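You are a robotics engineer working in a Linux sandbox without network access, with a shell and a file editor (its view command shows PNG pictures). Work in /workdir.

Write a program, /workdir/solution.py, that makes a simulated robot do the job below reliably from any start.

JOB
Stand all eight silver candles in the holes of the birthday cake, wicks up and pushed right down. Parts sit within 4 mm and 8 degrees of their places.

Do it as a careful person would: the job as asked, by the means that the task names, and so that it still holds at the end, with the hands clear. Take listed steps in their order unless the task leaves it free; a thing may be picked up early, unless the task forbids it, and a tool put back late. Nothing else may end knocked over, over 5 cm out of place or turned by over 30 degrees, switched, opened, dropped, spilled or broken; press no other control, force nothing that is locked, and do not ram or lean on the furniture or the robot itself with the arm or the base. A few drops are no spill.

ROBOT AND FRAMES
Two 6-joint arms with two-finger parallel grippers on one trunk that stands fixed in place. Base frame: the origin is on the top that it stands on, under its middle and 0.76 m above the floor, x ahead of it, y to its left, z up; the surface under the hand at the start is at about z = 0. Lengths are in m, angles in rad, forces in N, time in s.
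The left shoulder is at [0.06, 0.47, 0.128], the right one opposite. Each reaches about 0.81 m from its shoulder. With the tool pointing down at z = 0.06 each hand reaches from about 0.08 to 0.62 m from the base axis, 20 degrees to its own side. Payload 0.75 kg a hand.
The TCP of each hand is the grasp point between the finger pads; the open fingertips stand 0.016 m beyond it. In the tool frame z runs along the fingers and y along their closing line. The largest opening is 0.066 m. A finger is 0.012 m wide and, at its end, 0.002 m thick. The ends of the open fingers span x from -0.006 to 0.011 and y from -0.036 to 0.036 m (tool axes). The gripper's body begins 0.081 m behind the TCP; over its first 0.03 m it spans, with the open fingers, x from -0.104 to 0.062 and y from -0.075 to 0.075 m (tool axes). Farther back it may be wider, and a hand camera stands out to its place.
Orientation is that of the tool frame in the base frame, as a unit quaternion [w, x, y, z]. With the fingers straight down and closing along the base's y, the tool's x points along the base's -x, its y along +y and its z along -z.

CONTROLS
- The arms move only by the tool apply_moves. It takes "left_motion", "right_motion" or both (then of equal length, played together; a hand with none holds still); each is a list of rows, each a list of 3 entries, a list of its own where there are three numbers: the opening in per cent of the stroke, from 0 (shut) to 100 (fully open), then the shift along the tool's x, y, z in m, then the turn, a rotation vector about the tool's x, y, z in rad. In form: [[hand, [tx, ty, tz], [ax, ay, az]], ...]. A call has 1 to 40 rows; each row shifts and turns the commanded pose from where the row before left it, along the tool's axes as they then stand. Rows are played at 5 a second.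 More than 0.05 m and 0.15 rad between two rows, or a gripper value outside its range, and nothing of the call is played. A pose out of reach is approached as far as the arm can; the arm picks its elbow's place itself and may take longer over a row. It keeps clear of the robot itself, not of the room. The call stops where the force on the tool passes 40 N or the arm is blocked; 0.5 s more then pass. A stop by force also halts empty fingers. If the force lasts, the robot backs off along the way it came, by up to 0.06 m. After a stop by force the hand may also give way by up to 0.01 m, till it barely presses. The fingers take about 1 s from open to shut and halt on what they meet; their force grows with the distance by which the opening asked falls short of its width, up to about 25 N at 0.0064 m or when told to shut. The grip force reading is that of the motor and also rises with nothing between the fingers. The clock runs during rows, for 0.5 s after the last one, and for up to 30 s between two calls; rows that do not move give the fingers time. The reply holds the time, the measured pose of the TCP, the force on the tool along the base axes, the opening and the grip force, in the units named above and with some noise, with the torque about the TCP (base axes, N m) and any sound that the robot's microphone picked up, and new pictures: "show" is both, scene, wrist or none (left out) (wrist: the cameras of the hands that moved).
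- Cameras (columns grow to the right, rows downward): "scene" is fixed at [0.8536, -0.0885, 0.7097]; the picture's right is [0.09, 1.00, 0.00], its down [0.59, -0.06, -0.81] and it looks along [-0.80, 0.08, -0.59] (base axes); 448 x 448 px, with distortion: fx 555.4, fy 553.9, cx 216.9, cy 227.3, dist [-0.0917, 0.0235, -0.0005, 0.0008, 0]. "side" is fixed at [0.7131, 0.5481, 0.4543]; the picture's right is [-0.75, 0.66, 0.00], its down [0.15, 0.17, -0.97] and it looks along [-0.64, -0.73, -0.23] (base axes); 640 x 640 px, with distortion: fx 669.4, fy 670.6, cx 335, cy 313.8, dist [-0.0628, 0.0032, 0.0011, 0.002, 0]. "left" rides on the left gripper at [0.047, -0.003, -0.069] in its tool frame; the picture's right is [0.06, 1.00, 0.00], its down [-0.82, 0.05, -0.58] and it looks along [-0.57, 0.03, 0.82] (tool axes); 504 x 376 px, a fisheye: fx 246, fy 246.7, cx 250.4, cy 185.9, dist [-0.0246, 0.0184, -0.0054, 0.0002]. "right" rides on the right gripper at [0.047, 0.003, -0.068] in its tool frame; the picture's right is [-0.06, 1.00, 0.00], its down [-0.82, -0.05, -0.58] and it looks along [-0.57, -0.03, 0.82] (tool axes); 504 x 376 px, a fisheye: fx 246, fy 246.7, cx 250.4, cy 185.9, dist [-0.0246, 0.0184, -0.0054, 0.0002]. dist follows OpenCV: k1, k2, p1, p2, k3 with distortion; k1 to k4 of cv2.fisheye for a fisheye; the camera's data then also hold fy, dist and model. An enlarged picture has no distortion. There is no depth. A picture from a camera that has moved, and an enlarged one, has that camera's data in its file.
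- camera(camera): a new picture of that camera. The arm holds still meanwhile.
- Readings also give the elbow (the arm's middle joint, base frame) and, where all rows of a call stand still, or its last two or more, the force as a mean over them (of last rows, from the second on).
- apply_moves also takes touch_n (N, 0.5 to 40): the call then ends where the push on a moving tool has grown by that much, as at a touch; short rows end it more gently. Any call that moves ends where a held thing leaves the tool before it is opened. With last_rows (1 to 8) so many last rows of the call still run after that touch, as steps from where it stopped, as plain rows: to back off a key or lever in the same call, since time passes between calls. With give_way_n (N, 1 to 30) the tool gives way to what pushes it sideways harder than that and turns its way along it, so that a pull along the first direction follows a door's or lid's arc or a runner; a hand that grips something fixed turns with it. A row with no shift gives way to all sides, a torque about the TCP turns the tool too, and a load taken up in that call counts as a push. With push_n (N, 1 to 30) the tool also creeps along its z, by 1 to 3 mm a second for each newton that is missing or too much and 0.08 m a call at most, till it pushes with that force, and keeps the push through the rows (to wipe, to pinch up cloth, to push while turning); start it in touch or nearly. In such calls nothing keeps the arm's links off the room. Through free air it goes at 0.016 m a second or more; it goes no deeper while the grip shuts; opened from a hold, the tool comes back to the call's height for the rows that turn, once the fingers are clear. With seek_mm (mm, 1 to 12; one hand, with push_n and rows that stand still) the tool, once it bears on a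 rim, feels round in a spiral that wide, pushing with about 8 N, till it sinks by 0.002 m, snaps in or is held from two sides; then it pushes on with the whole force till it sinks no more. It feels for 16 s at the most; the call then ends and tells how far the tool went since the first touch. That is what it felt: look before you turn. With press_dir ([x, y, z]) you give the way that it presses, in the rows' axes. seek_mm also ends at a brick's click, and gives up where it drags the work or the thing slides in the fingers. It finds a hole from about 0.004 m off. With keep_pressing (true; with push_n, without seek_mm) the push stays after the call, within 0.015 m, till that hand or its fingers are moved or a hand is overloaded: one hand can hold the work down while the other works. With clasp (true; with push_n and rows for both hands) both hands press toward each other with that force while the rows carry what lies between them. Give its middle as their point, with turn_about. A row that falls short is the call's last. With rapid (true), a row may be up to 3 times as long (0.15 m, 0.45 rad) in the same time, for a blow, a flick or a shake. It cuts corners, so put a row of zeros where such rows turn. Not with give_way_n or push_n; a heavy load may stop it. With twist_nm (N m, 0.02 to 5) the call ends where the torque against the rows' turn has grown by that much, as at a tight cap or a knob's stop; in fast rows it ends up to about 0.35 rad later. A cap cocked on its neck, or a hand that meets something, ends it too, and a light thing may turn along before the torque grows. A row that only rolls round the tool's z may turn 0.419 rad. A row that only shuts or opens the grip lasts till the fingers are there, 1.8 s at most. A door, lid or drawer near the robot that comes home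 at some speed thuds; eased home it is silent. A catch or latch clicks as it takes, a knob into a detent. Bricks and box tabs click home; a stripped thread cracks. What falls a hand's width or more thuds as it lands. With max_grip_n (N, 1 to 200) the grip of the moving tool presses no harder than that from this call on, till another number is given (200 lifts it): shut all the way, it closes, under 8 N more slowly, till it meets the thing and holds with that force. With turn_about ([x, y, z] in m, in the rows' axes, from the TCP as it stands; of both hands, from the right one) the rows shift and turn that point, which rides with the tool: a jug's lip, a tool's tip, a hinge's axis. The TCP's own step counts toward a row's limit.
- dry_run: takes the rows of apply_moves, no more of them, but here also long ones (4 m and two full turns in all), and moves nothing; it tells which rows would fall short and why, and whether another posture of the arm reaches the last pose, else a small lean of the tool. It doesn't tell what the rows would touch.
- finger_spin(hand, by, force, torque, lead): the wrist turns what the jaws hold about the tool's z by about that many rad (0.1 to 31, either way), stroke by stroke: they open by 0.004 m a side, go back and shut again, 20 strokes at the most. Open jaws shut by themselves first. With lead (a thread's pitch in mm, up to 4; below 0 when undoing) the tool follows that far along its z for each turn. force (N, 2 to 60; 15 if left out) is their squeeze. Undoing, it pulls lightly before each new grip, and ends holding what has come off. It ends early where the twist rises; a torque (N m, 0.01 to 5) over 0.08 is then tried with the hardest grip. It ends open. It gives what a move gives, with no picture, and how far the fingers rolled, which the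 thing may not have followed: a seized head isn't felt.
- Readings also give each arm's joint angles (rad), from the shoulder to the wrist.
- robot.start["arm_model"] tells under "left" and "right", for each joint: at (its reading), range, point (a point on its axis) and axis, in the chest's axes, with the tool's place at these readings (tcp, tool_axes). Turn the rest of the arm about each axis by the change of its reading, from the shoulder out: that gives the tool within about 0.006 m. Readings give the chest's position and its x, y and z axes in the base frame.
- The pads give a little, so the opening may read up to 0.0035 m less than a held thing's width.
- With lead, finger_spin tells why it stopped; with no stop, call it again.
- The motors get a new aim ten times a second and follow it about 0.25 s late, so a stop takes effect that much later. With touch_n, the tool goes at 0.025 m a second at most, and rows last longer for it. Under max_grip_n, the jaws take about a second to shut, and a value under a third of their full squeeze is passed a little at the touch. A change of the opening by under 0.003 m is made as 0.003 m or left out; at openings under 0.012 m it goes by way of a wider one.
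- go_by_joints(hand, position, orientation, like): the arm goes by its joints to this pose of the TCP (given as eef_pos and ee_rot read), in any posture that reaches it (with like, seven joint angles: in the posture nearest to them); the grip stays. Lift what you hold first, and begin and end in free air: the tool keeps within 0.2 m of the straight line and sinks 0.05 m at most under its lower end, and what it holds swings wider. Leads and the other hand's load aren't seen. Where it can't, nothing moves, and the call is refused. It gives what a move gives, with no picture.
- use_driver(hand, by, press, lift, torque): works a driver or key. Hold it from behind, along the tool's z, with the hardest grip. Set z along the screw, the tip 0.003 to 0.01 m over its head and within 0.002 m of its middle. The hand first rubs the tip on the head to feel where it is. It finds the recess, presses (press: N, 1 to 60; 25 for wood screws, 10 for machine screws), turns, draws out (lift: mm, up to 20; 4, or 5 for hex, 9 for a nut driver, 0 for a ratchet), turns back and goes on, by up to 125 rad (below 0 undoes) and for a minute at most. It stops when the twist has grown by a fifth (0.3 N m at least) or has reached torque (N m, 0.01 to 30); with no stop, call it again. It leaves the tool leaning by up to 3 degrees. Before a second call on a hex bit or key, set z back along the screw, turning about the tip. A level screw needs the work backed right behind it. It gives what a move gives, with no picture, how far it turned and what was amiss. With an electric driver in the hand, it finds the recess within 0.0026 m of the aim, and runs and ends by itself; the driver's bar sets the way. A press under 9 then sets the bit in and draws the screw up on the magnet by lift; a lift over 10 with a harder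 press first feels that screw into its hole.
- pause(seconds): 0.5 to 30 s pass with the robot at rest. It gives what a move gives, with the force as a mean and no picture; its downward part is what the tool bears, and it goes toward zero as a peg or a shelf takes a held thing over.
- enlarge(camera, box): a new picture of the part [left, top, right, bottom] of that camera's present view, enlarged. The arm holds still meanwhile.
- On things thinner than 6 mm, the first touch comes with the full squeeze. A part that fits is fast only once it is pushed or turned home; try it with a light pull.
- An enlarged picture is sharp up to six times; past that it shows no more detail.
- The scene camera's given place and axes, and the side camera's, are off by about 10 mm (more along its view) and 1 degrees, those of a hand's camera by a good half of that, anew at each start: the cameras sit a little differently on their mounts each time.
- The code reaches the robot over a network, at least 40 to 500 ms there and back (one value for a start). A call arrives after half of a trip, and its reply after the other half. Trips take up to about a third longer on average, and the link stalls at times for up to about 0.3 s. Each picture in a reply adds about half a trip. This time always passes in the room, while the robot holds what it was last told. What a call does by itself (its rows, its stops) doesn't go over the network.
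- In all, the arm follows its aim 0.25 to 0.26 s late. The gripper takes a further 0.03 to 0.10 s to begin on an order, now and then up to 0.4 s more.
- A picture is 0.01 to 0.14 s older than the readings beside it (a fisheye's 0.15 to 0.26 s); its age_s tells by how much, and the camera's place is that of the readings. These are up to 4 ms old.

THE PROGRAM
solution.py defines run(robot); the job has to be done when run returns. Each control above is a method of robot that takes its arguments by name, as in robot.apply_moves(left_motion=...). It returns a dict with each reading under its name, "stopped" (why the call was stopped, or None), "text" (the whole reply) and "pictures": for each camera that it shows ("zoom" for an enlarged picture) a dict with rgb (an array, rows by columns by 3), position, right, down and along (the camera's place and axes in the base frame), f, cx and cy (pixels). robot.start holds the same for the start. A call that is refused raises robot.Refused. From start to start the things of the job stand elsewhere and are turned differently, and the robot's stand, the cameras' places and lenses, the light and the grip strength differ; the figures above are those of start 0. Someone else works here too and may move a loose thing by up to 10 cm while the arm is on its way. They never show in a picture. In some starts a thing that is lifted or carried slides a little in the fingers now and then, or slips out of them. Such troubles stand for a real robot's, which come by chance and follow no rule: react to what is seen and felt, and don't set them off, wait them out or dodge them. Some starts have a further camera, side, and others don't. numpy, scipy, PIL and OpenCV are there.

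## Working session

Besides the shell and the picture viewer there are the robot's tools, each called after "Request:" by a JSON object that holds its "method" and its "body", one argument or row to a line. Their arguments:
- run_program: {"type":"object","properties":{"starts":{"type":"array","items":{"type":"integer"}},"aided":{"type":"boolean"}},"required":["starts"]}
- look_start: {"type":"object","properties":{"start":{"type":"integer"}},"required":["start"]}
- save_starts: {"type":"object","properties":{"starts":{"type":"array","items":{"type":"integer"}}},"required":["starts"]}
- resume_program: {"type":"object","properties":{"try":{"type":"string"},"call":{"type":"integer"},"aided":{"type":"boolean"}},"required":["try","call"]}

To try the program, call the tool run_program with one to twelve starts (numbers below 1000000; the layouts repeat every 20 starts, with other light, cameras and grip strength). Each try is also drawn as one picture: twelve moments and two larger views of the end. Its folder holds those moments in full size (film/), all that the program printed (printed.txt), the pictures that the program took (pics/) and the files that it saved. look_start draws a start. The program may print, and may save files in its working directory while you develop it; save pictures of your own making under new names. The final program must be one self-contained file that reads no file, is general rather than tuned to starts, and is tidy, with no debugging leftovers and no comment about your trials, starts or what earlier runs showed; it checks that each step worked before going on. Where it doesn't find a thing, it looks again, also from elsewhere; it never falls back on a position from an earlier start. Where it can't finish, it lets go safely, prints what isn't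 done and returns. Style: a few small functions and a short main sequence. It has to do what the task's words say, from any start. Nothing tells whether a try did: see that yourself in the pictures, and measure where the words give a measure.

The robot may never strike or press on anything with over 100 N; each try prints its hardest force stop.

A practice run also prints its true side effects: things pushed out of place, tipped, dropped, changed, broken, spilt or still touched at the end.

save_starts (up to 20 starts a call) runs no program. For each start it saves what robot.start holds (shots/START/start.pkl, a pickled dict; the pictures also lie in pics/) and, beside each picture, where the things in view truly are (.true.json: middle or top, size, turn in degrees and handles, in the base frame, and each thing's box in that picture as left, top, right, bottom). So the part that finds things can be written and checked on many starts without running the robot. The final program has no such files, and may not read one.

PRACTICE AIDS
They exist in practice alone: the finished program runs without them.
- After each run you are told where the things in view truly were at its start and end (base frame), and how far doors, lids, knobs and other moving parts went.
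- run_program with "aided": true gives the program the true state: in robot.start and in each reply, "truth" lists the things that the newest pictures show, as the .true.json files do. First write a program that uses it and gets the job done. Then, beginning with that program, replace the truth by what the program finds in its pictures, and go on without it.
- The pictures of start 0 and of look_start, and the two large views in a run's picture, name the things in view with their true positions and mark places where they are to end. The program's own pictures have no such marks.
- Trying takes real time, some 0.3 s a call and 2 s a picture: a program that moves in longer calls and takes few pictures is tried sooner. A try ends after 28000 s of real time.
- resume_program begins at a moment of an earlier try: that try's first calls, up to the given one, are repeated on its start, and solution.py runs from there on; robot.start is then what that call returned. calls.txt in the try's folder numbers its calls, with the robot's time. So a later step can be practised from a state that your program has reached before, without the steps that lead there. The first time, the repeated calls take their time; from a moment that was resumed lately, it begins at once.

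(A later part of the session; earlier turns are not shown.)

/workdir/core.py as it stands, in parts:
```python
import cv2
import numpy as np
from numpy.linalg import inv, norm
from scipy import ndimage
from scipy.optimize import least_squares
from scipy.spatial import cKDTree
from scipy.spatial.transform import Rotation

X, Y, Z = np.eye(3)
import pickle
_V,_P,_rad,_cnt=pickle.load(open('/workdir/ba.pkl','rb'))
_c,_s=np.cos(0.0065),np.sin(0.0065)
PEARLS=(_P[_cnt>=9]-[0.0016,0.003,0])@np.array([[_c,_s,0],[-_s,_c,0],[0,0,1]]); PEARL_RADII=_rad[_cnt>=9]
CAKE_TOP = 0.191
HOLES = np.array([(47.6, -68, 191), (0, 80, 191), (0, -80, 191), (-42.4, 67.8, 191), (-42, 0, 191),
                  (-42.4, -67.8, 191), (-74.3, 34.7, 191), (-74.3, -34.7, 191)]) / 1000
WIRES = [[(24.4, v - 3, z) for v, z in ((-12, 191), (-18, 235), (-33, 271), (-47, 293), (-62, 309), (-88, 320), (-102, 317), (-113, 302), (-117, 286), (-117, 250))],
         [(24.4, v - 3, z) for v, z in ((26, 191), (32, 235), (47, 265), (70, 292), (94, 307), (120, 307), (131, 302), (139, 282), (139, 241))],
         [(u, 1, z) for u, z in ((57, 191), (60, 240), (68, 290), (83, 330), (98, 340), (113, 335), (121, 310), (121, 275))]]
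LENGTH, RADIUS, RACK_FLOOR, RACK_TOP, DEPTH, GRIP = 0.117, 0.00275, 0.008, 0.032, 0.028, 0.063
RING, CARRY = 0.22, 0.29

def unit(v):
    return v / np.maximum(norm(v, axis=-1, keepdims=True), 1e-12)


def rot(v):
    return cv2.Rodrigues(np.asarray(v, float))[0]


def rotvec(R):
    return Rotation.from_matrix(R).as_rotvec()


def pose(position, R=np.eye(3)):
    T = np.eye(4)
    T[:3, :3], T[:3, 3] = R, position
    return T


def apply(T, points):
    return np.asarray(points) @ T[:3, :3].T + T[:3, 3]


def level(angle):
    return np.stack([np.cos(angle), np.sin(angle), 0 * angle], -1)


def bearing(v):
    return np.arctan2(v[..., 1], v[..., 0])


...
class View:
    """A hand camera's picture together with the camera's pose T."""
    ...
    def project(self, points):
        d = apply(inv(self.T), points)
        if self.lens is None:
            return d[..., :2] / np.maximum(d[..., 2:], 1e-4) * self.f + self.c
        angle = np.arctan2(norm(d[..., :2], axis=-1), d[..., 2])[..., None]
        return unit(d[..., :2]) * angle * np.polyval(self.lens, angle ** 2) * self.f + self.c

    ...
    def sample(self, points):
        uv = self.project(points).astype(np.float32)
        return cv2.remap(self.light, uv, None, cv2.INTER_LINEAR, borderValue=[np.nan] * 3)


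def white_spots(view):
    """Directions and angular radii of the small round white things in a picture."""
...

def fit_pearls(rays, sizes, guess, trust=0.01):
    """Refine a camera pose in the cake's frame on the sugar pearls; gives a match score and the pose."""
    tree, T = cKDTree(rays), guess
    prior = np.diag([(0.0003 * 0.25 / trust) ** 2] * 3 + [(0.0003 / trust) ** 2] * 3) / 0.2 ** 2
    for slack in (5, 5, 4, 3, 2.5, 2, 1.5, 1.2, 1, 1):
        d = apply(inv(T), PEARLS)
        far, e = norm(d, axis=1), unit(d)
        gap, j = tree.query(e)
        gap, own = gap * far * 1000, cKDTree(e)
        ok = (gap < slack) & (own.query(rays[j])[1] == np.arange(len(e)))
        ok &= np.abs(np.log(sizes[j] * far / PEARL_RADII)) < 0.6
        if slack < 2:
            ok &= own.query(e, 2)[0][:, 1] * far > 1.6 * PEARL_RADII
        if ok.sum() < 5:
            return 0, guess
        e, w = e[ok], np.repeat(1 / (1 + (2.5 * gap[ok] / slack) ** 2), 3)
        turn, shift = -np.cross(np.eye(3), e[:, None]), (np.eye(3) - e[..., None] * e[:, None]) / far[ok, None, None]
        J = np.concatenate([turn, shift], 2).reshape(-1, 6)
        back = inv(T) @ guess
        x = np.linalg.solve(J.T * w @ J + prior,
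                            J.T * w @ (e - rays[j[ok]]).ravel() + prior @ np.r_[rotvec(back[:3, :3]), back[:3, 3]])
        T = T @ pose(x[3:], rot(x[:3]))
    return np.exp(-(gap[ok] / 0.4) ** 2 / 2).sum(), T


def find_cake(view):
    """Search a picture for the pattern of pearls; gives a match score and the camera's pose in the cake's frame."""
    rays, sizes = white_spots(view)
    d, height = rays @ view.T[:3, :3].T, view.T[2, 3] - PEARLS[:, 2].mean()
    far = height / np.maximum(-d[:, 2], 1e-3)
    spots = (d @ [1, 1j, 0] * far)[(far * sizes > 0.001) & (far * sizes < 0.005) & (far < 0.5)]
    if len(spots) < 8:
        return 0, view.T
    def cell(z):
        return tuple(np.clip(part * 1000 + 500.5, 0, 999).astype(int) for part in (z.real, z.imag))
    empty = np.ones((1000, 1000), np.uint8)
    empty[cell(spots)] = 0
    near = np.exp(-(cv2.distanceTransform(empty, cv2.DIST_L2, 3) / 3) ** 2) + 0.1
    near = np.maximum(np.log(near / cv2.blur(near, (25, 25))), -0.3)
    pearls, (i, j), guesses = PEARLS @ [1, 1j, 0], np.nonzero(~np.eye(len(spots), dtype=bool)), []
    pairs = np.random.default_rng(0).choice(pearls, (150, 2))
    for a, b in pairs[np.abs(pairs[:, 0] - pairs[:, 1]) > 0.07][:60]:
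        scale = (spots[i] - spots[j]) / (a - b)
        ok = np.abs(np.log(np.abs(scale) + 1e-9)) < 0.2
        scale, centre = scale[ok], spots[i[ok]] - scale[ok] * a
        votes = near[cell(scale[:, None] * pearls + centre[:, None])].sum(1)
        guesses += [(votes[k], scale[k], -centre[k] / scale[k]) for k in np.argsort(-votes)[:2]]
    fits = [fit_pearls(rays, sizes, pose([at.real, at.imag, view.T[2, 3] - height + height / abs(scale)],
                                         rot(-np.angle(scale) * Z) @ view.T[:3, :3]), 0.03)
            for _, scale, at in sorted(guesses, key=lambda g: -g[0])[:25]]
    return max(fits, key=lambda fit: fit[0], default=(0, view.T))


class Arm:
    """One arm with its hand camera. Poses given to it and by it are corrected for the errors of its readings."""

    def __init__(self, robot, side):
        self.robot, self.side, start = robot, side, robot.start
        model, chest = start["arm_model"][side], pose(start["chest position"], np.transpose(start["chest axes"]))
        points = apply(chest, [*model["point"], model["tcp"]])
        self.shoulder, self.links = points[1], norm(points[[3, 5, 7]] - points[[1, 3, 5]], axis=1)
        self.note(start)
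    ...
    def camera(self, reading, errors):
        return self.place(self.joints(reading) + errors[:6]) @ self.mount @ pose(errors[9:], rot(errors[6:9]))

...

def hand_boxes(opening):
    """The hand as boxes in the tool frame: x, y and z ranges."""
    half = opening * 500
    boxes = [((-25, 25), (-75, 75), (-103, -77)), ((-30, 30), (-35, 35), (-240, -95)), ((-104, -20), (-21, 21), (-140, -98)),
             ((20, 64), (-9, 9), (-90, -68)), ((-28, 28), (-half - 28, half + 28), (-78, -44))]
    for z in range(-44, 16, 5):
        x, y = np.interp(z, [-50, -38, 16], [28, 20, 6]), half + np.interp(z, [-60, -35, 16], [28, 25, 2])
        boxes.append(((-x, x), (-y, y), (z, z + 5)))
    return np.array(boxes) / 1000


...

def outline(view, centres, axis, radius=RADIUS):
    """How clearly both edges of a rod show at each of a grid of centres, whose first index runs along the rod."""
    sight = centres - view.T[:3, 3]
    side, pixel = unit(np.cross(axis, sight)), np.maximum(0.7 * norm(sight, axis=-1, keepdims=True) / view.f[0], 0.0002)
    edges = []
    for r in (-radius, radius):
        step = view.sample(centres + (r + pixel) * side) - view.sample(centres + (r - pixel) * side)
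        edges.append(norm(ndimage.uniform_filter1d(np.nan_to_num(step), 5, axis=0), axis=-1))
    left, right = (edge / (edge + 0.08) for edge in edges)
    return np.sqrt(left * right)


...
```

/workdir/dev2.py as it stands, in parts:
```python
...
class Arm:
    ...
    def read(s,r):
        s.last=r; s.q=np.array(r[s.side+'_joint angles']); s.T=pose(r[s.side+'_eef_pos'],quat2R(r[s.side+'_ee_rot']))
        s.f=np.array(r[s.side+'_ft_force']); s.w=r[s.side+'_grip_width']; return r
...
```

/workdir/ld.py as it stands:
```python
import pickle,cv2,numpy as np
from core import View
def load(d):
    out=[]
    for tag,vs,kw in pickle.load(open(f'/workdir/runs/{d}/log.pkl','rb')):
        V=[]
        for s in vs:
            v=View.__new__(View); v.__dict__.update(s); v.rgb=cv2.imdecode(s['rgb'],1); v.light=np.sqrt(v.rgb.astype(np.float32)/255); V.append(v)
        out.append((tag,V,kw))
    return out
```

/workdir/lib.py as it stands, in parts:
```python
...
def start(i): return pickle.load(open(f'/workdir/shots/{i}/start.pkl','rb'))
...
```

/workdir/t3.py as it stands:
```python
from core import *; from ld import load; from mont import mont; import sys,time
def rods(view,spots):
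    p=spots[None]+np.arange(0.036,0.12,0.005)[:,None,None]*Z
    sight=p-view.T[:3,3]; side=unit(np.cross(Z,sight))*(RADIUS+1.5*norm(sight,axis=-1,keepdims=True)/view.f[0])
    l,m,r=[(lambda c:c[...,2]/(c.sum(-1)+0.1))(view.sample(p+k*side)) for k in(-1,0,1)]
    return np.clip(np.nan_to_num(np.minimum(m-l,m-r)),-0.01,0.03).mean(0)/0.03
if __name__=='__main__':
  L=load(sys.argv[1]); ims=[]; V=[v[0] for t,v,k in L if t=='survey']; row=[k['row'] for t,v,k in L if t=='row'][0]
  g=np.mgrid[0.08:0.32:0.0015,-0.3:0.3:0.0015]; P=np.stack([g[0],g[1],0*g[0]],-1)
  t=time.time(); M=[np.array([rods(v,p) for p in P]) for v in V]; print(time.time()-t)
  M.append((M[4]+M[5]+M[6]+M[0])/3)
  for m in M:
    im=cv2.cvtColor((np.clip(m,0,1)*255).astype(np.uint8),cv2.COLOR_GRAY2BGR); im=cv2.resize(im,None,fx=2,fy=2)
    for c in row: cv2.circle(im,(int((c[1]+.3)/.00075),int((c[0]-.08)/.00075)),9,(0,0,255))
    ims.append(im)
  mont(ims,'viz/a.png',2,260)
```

View /workdir/viz/a.png

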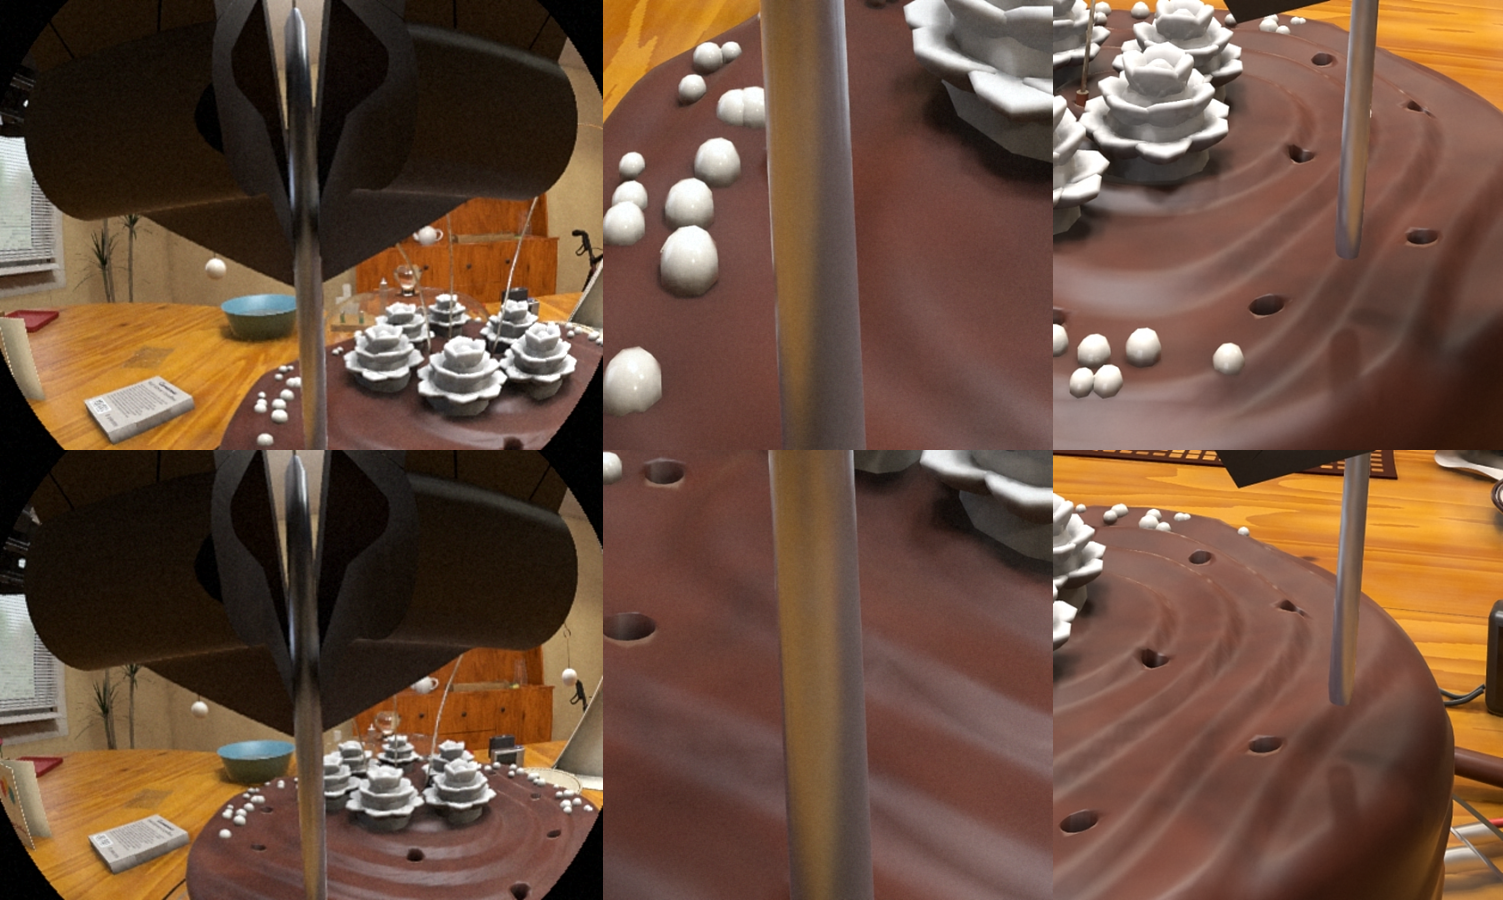

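```bash
cd /workdir && python3 - <<'E'
import pickle,numpy as np,textwrap
P,R,cnt,_=pickle.load(open('ba4.pkl','rb'))
o=np.argsort(np.arctan2(P[:,1],P[:,0])); s=', '.join('(%.1f,~%.1f,~%.1f)'%(P[i,0]*1e3,P[i,1]*1e3,R[i]*1e3) for i in o if cnt[i]>20)
open('pearls.txt','w').write(textwrap.fill(s,116,initial_indent='    ',subsequent_indent='    ').replace('~',' '))
E
python3 - <<'E'
src=open('/workdir/core.py').read()
def part(a,b): return src[src.index(a):src.index(b)]
head='''import cv2
import numpy as np
from numpy.linalg import inv, norm
from scipy import ndimage
from scipy.optimize import least_squares
from scipy.spatial import cKDTree
from scipy.spatial.transform import Rotation

X, Y, Z = np.eye(3)

# The cake's shape, in mm from the point on the table under its middle: sugar pearls (x, y, radius), holes, wire picks.
SUGAR = np.array([
'''+open('/workdir/pearls.txt').read()+''']) / 1000
PEARLS, PEARL_RADII = SUGAR * [1, 1, 0] + 0.19285 * Z, SUGAR[:, 2]
HOLES = np.array([(48.2, -68.1, 191), (0, 80.2, 191), (0.3, -80.3, 191), (-42.1, 67.8, 191), (-42, -0.4, 191),
                  (-41.7, -68.2, 191), (-74.2, 34.3, 191), (-74, -35.4, 191)]) / 1000
'''+part('WIRES =','def unit')
geo=part('def unit','def fit_pearls')
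vis='''def match_pearls(rays, sizes, guess, trust):
    """Fit a camera's pose in the cake's frame to the middles of the sugar pearls; gives a score and the pose."""
'''+src[src.index("    tree, T = cKDTree(rays), guess"):src.index("def find_cake")]+'''def fit_pearls(view, trust):
    """Refine a view's pose in the cake's frame on the rims of the pearls; gives how many whole rims agree."""
    guess, swell, angles = view.T, 0.0, np.radians(np.linspace(-30, 210, 16))[:, None]
    prior = np.diag([(0.00015 / trust) ** 2] * 3 + [(0.0006 / trust) ** 2] * 3 + [4])
    for slack in (0.0016, 0.0012, 0.0009, 0.0007, 0.0007):
        sight, radii = PEARLS - view.T[:3, 3], PEARL_RADII + swell
        across = unit(np.cross(sight, Z))
        outward = np.cos(angles) * across[:, None] + np.sin(angles) * np.cross(across, unit(sight))[:, None]
        beside = unit(sight[:, None] + (radii[:, None, None] + 0.0006) * outward)
        i, k = np.nonzero((norm(beside[:, :, None] - unit(sight), axis=-1) * norm(sight, axis=1) > radii + 0.0002).all(2))
        outward, steps = outward[i, k], np.linspace(-1, 1, 21) * (slack + 0.0004)
        white = np.nan_to_num(view.sample(PEARLS[i, None] + (radii[i, None] + steps)[..., None] * outward[:, None]).min(2), nan=-1)
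        drop, inside = np.maximum(-np.diff(white), 0) ** 3 + 1e-12, white[:, :8].max(1)
        gap = drop @ (steps[1:] + steps[:-1]) / 2 / drop.sum(1)
        w = np.clip((inside - white[:, -8:].min(1) - 0.12) / 0.15, 0, 1) * (white.min(1) >= 0) * (inside > 0.55)
        w = w / (1 + (3 * gap / slack) ** 2) ** 2
        J = np.c_[np.cross(outward, sight[i]), -outward, np.ones(len(i))]
        back = np.r_[rotvec(guess[:3, :3] @ view.T[:3, :3].T), (guess - view.T)[:3, 3], -swell]
        x = np.linalg.solve(J.T * w @ J + prior, J.T * w @ gap + prior @ back)
        view.T, swell = pose(view.T[:3, 3] + x[3:6], rot(x[:3]) @ view.T[:3, :3]), swell + x[6]
    return w[np.abs(gap) < 0.0003].sum() / len(angles)


'''+part('def find_cake','class Arm').replace('fit_pearls','match_pearls')
open('/workdir/s1.py','w').write(head+geo+vis)
open('/workdir/s3_old.py','w').write(part('def hand_boxes','def outline'))
E
cat > s2.py <<'E'
class Trouble(Exception):
    """A step did not work."""


class Arm:
    """One arm with its hand camera. Poses given to it and by it are corrected for the errors of its readings."""

    def __init__(self, robot, side):
        self.robot, self.side, start = robot, side, robot.start
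        model, chest = start["arm_model"][side], pose(start["chest position"], np.transpose(start["chest axes"]))
        points = apply(chest, [*model["point"], model["tcp"]])
        self.shoulder, self.links = points[1], norm(points[[3, 5, 7]] - points[[1, 3, 5]], axis=1)
        self.note(start)
        self.aim, self.opening = self.reading, 100.0
        self.mount = inv(self.reading) @ View(start["pictures"][side]).T
        self.base, self.offsets, self.seat, self.cake = np.eye(4), np.zeros(6), self.mount, None

    def note(self, reply):
        w, *xyz = reply[self.side + "_ee_rot"]
        self.reading = pose(reply[self.side + "_eef_pos"], Rotation.from_quat([*xyz, w]).as_matrix())

    def joints(self, T):
        upper, fore, hand = self.links
        wrist = T[:3, 3] - hand * T[:3, 2] - self.shoulder
        bend = np.arccos(np.clip((wrist @ wrist - upper ** 2 - fore ** 2) / (2 * upper * fore), -1, 1))
        lean = np.arccos(unit(wrist)[2]) - np.arctan2(fore * np.sin(bend), upper + fore * np.cos(bend))
        M = (rot(bearing(wrist) * Z) @ rot((lean + bend) * Y)).T @ T[:3, :3]
        return np.array([bearing(wrist), lean, bend, bearing(M[:, 2]), np.arccos(M[2, 2]), np.arctan2(M[2, 1], -M[2, 0])])

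    def place(self, q):
        upper = rot(q[0] * Z) @ rot(q[1] * Y)
        fore = upper @ rot(q[2] * Y)
        hand = fore @ rot(q[3] * Z) @ rot(q[4] * Y) @ rot(q[5] * Z)
        return pose(self.shoulder + self.links @ [upper[:, 2], fore[:, 2], hand[:, 2]], hand)

    def angles(self, T):
        """The joints' readings at which the tool truly stands at T."""
        return self.joints(inv(self.base) @ T) - self.offsets

    def tool(self, dq=0):
        """Where the tool truly stands, or would stand with the joints turned on by dq."""
        return self.base @ self.place(self.joints(self.reading) + self.offsets + dq)

    def reaches(self, T):
        q = np.degrees(self.angles(T))
        return 21 < q[2] < 140 and abs(q[3]) < 150 and 22 < q[4] < 118 and abs(q[5]) < 160

    def look(self, around=None):
        """A new picture; enlarged round the given points, if any."""
        if around is None:
            view = View(self.robot.camera(camera=self.side)["pictures"][self.side])
        else:
            lens = View(self.robot.start["pictures"][self.side])
            lens.T = self.tool() @ self.seat
            size = np.array(lens.rgb.shape[1::-1])
            uv = np.clip(lens.project(around), 0, size)
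            half = np.clip(np.ptp(uv, axis=0).max() / 2 + 8, 40, 180)
            middle = np.clip((uv.min(0) + uv.max(0)) / 2, half, size - half)
            box = np.r_[middle - half, middle + half].astype(int).tolist()
            view = View(self.robot.enlarge(camera=self.side, box=box)["pictures"]["zoom"])
        self.reading = view.T @ inv(self.mount)
        view.T = self.tool() @ self.seat
        return view

    def calibrate(self, sights):
        """Fit the joints' offsets, the camera's seat and the lean of the arm's base to sightings of the cake."""
        def parts(x):
            return x[:6], self.mount @ pose(x[9:12], rot(x[6:9])), pose(x[12:15], rot(x[15:]))

        def misfit(x):
            offsets, seat, cake = parts(x)
            gaps = [inv(self.place(self.joints(reading) + offsets) @ seat) @ cake @ seen for reading, seen in sights]
            spread = [0.001, 0.01, 0.01, 0.03, 0.03, 0.05] + [0.008] * 3 + [0.006] * 3 + [9, 9, 0.002, 0.008, 0.008, 99]
            return np.concatenate([x / spread] + [np.r_[gap[:3, 3] / 0.0003, rotvec(gap[:3, :3]) / 0.001] for gap in gaps])
        cake = sights[-1][0] @ self.mount @ inv(sights[-1][1])
        fit = least_squares(misfit, np.r_[np.zeros(12), cake[:3, 3], rotvec(cake[:3, :3])])
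        self.offsets, self.seat, cake = parts(fit.x)
        self.cake = pose(cake[:3, 3] * [1, 1, 0], rot(bearing(cake[:3, 0]) * Z))
        self.base = self.cake @ inv(cake)
        return fit.fun[18:].std()

    def play(self, path):
        rows = []
        for T in path:
            step, self.aim = inv(self.aim) @ T, T
            rows.append([self.opening, step[:3, 3].tolist(), rotvec(step[:3, :3]).tolist()])
        for i in range(0, len(rows), 40):
            reply = self.robot.apply_moves(**{self.side + "_motion": rows[i:i + 40]})
            self.note(reply)
            lag = inv(self.reading) @ path[:i + 40][-1]
            if reply["stopped"] or norm(lag[:3, 3]) > 0.03 or norm(rotvec(lag[:3, :3])) > 0.07:
                self.aim = self.reading
                raise Trouble(f"the {self.side} arm was held up ({reply['stopped']})")

    def go(self, T, step=0.025, round_cake=False):
        """Move to a pose, in a straight line or on a bow round the cake; the wrist turns joint by joint."""
        first, last = self.joints(self.aim), self.angles(T)
        a, b = self.aim[:3, 3], self.place(last)[:3, 3]
        n = int(max(norm(b - a) / step, np.abs(last - first).sum() / 0.14)) + 1
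        points = np.linspace(a, b, n + 1)[1:]
        if round_cake:
            centre = self.cake[:3, 3]
            ends = np.array([a, b]) - centre
            radii, angles = np.linspace(*np.c_[norm(ends[:, :2], axis=1), bearing(-ends)], n + 1)[1:].T
            points[:, :2] = (centre - radii[:, None] * level(angles))[:, :2]
        self.play([pose(p, self.place(q)[:3, :3]) for p, q in zip(points, np.linspace(first, last, n + 1)[1:])])

    def turn(self, dq, step=0.01):
        q = self.joints(self.aim)
        n = int(max(norm((self.place(q + dq) - self.aim)[:3, 3]) / step, np.abs(dq).sum() / 0.14)) + 1
        self.play([self.place(q + dq * (i + 1) / n) for i in range(n)])

    def settle(self, T, within=0.0015, step=0.01):
        """Move to a nearby pose and take up the lag of the soft joints."""
        for _ in range(8):
            if norm((T - self.tool())[:3, 3]) < within and norm(T - self.tool()) < 0.02:
                break
            self.turn(self.angles(T) - self.joints(self.reading), step)

    def grip(self, width):
        self.opening = min(100.0, 100 * width / 0.066)
        self.play([self.aim])


E
cat > t9.py <<'E'
exec(open('s1.py').read()+open('s2.py').read()+open('s3_old.py').read())
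import core; from ld import load; import glob,lib,time
from t3 import rods
np.set_printoptions(precision=2,suppress=True,linewidth=200)
class Rb: pass
for d in sorted(glob.glob('runs/013_*')):
    L=load(d[5:]); r=Rb(); r.start=lib.start(int(d.split('start')[1])%20); A=Arm(r,'right'); S=[]; sc=[]
    for tag,V,kw in L:
        if tag=='sight' and kw['side']=='right':
            v=V[1]; v.T=match_pearls(*white_spots(v),kw['T0'],0.01)[1]; sc.append(fit_pearls(v,0.02)); S.append((v.reading,v.T))
    print(d,np.array(sc),A.calibrate(S),A.cake[:3,3]*1e3,np.degrees(A.offsets),np.degrees(rotvec(A.base[:3,:3])))
    row=[k['row'] for t,v,k in L if t=='row'][0]; cy=-0.07
    row=apply(A.cake@pose([-.47,-cy,0]),row)
    for t,V,k in L:
        for v in V: A.reading=v.reading; v.T=A.tool()@A.seat
    V=[v[0] for t,v,k in L if t=='survey']
    g=np.mgrid[-.012:.012:.0005,-.012:.012:.0005]; G=np.stack([g[0],g[1],0*g[0]],-1).reshape(-1,3)
    for use in ((0,1,5,6),(1,6),(1,5)):
      E=[]
      for c in row:
        m=sum(rods(V[j],c+G) for j in use); E.append([*(G[m.argmax(),:2]*1e3),m.max()])
      print(use);print(np.array(E).T)
    for t,V,k in L:
        if t=='pick' and k['k']>0:
            p=row[k['i']]+G+np.arange(.036,.115,.002)[:,None,None]*Z; m=core.outline(V[0],p,Z).mean(0); print(k,G[m.argmax()]*1e3,m.max().round(2),np.median(m).round(2))
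E
python3 t9.py
```

```text
runs/013_start20 [19.58 22.88 18.41 15.04 21.04 12.4  15.2 ] 1.4060507879239812 [467.15 -67.98  -0.  ] [ 0.    0.22  0.17  0.8   0.4  -0.32] [-0.04 -0.16  0.  ]
(0, 1, 5, 6)
[[-0.5  -1.   -1.   -2.   -2.5  -2.5  -2.5  -3.  ]
 [-3.   -2.   -2.   -2.   -1.5  -1.5  -1.   -0.5 ]
 [ 1.86  2.46  2.44  2.44  2.4   1.89  1.81  1.8 ]]
(1, 6)
[[  1.5   -1.     6.5   -2.    -4.    -0.5   -1.5    0.  ]
 [  5.5   -2.   -10.    -2.     1.    -5.5   -3.    -7.  ]
 [  0.83   1.21   1.16   0.99   1.02   0.85   0.69   0.83]]
(1, 5)
[[ 7.   -2.   -1.5  -2.   -2.5  -3.   -2.5  -3.  ]
 [ 6.   -2.5  -2.   -2.   -1.5  -1.   -1.5  -0.5 ]
 [ 0.33  1.12  1.5   1.64  1.62  1.41  1.4   1.62]]
{'i': 0, 'k': 1} [4.5 0.  0. ] 0.48 0.14
{'i': 0, 'k': 2} [-10.  -4.  -0.] 0.54 0.18
{'i': 3, 'k': 1} [ 2. -1.  0.] 0.54 0.14
{'i': 3, 'k': 2} [-12.  -4.  -0.] 0.56 0.19
runs/013_start25 [18.97 23.02 18.27 15.35 21.96 15.61 16.75] 0.4373995202810694 [473.12 -68.43   0.  ] [ 0.   -0.3  -0.02  0.7  -0.86  4.51] [0.18 0.26 0.  ]
(0, 1, 5, 6)
[[ 1.   -1.5  -0.5  -1.   -1.   -1.5  -2.   -3.5 ]
 [-2.   -4.5  -2.   -2.   -2.5  -1.5  -2.    0.  ]
 [ 1.71  1.35  2.64  2.47  2.64  2.72  2.7   2.22]]
(1, 6)
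[[ 8.5   5.   -0.5  -1.   -0.5  -1.   -1.5  -7.5 ]
 [11.5   9.5  -2.   -2.   -3.   -1.5  -2.    8.5 ]
 [ 0.85  0.87  1.7   1.62  1.61  1.54  1.45  0.8 ]]
(1, 5)
[[ 8.5  10.5  -1.   -1.   -1.5  -2.   -2.5  -2.5 ]
 [ 1.5   7.   -1.5  -2.   -1.5  -0.5  -0.5   0.5 ]
 [ 0.41  0.58  1.41  1.44  1.52  1.44  1.46  1.65]]
{'i': 0, 'k': 1} [-5.  5. -0.] 0.52 0.2
{'i': 0, 'k': 2} [ 1.5 -3.   0. ] 0.47 0.17
{'i': 3, 'k': 1} [ 1. -1.  0.] 0.5 0.15
{'i': 3, 'k': 2} [-12.  -5.  -0.] 0.58 0.22
runs/013_start32 [19.16 23.54 16.35 12.49 22.21 15.12 13.32] 0.8028542249957096 [475.25 -65.1    0.  ] [ 0.   -0.38 -0.42  1.54 -1.34  2.55] [0.24 0.63 0.  ]
(0, 1, 5, 6)
[[ 0.   -0.5  -1.   -0.5  -1.   -1.5  -2.5  -2.5 ]
 [-0.5   0.    0.5   0.5   1.    2.    3.    3.5 ]
 [ 2.56  2.89  2.64  2.05  1.42  1.27  1.12  1.5 ]]
(1, 6)
[[-0.5  -1.   -1.    0.    0.   -1.   -5.   -1.  ]
 [-1.5  -1.5  -1.5  -1.5  -3.   -0.5  11.5   0.  ]
 [ 1.62  1.75  1.77  1.6   0.99  0.75  0.42  0.58]]
(1, 5)
[[-0.5  -1.5  -2.   -1.   -1.5  -2.   -2.5  -2.5 ]
 [-1.    0.    0.5   1.5   2.    3.    3.    6.  ]
 [ 1.36  1.59  1.71  1.73  1.59  1.21  1.24  1.53]]
{'i': 0, 'k': 1} [-4.  -1.5 -0. ] 0.57 0.18
{'i': 0, 'k': 2} [-11.  -3.  -0.] 0.6 0.21
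{'i': 3, 'k': 1} [-4. -1. -0.] 0.62 0.17
{'i': 3, 'k': 2} [-9.  0. -0.] 0.64 0.2
```

```bash
cd /workdir && cat > t10.py <<'E'
import sys
src=open('s1.py').read()
from ld import load; import glob,pickle,time
S=[(V[1],kw) for d in sorted(glob.glob('runs/013_*')) for tag,V,kw in load(d[5:]) if tag=='sight']
TT=pickle.load(open('ba4.pkl','rb'))[3]
for name,s in (('orig',src),
  ('more',src.replace('(0.0016, 0.0012, 0.0009, 0.0007, 0.0007)','(0.0016, 0.0016, 0.0012, 0.0012, 0.0009, 0.0009, 0.0007, 0.0007, 0.0007)')),
  ('soft',src.replace('(1 + (3 * gap / slack) ** 2) ** 2','(1 + (3 * gap / slack) ** 2)')),
  ('soft+more',src.replace('(1 + (3 * gap / slack) ** 2) ** 2','(1 + (3 * gap / slack) ** 2)').replace('(0.0016, 0.0012, 0.0009, 0.0007, 0.0007)','np.geomspace(0.002,0.0006,10)')),
  ):
    exec(s); np.set_printoptions(precision=2,suppress=True,linewidth=200)
    for mode in ('icp','noicp'):
      E=[];sc=[]; t=time.time(); rng=np.random.default_rng(0)
      for (v,kw),T in zip(S,TT):
        if mode=='icp': v.T=match_pearls(*white_spots(v),kw['T0'],0.01)[1]; tr=.02
        else: v.T=pose(T[:3,3]+rng.normal(size=3)*.001,rot(rng.normal(size=3)*.002)@T[:3,:3]); tr=.003
        sc.append(fit_pearls(v,tr)); d=apply(v.T@inv(T),HOLES)-HOLES; side=unit(np.cross(HOLES-T[:3,3],Z)); E.append(np.abs((d*side).sum(1)).max()*1e3)
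      print(name,mode,np.mean(sc).round(1),np.sort(E)[[18,27,32,33,34,35]],(time.time()-t)/36)
E
python3 t10.py
```

```text
orig icp 17.5 [0.03 0.04 0.06 0.07 0.07 0.88] 0.0877709190050761
orig noicp 14.0 [0.07 0.37 1.79 1.83 2.24 2.41] 0.012416720390319824
more icp 17.8 [0.02 0.03 0.04 0.05 0.05 0.05] 0.09431288639704387
more noicp 16.8 [0.03 0.1  0.43 0.93 1.46 2.03] 0.02207207679748535
soft icp 19.8 [0.04 0.06 0.08 0.08 0.08 0.39] 0.08624541759490967
soft noicp 18.7 [0.07 0.1  0.92 1.06 1.78 2.12] 0.012003554238213433
soft+more icp 19.2 [0.04 0.05 0.07 0.07 0.07 0.08] 0.1001035902235243
soft+more noicp 18.9 [0.04 0.06 0.07 0.09 0.38 1.33] 0.027492172188229032
```

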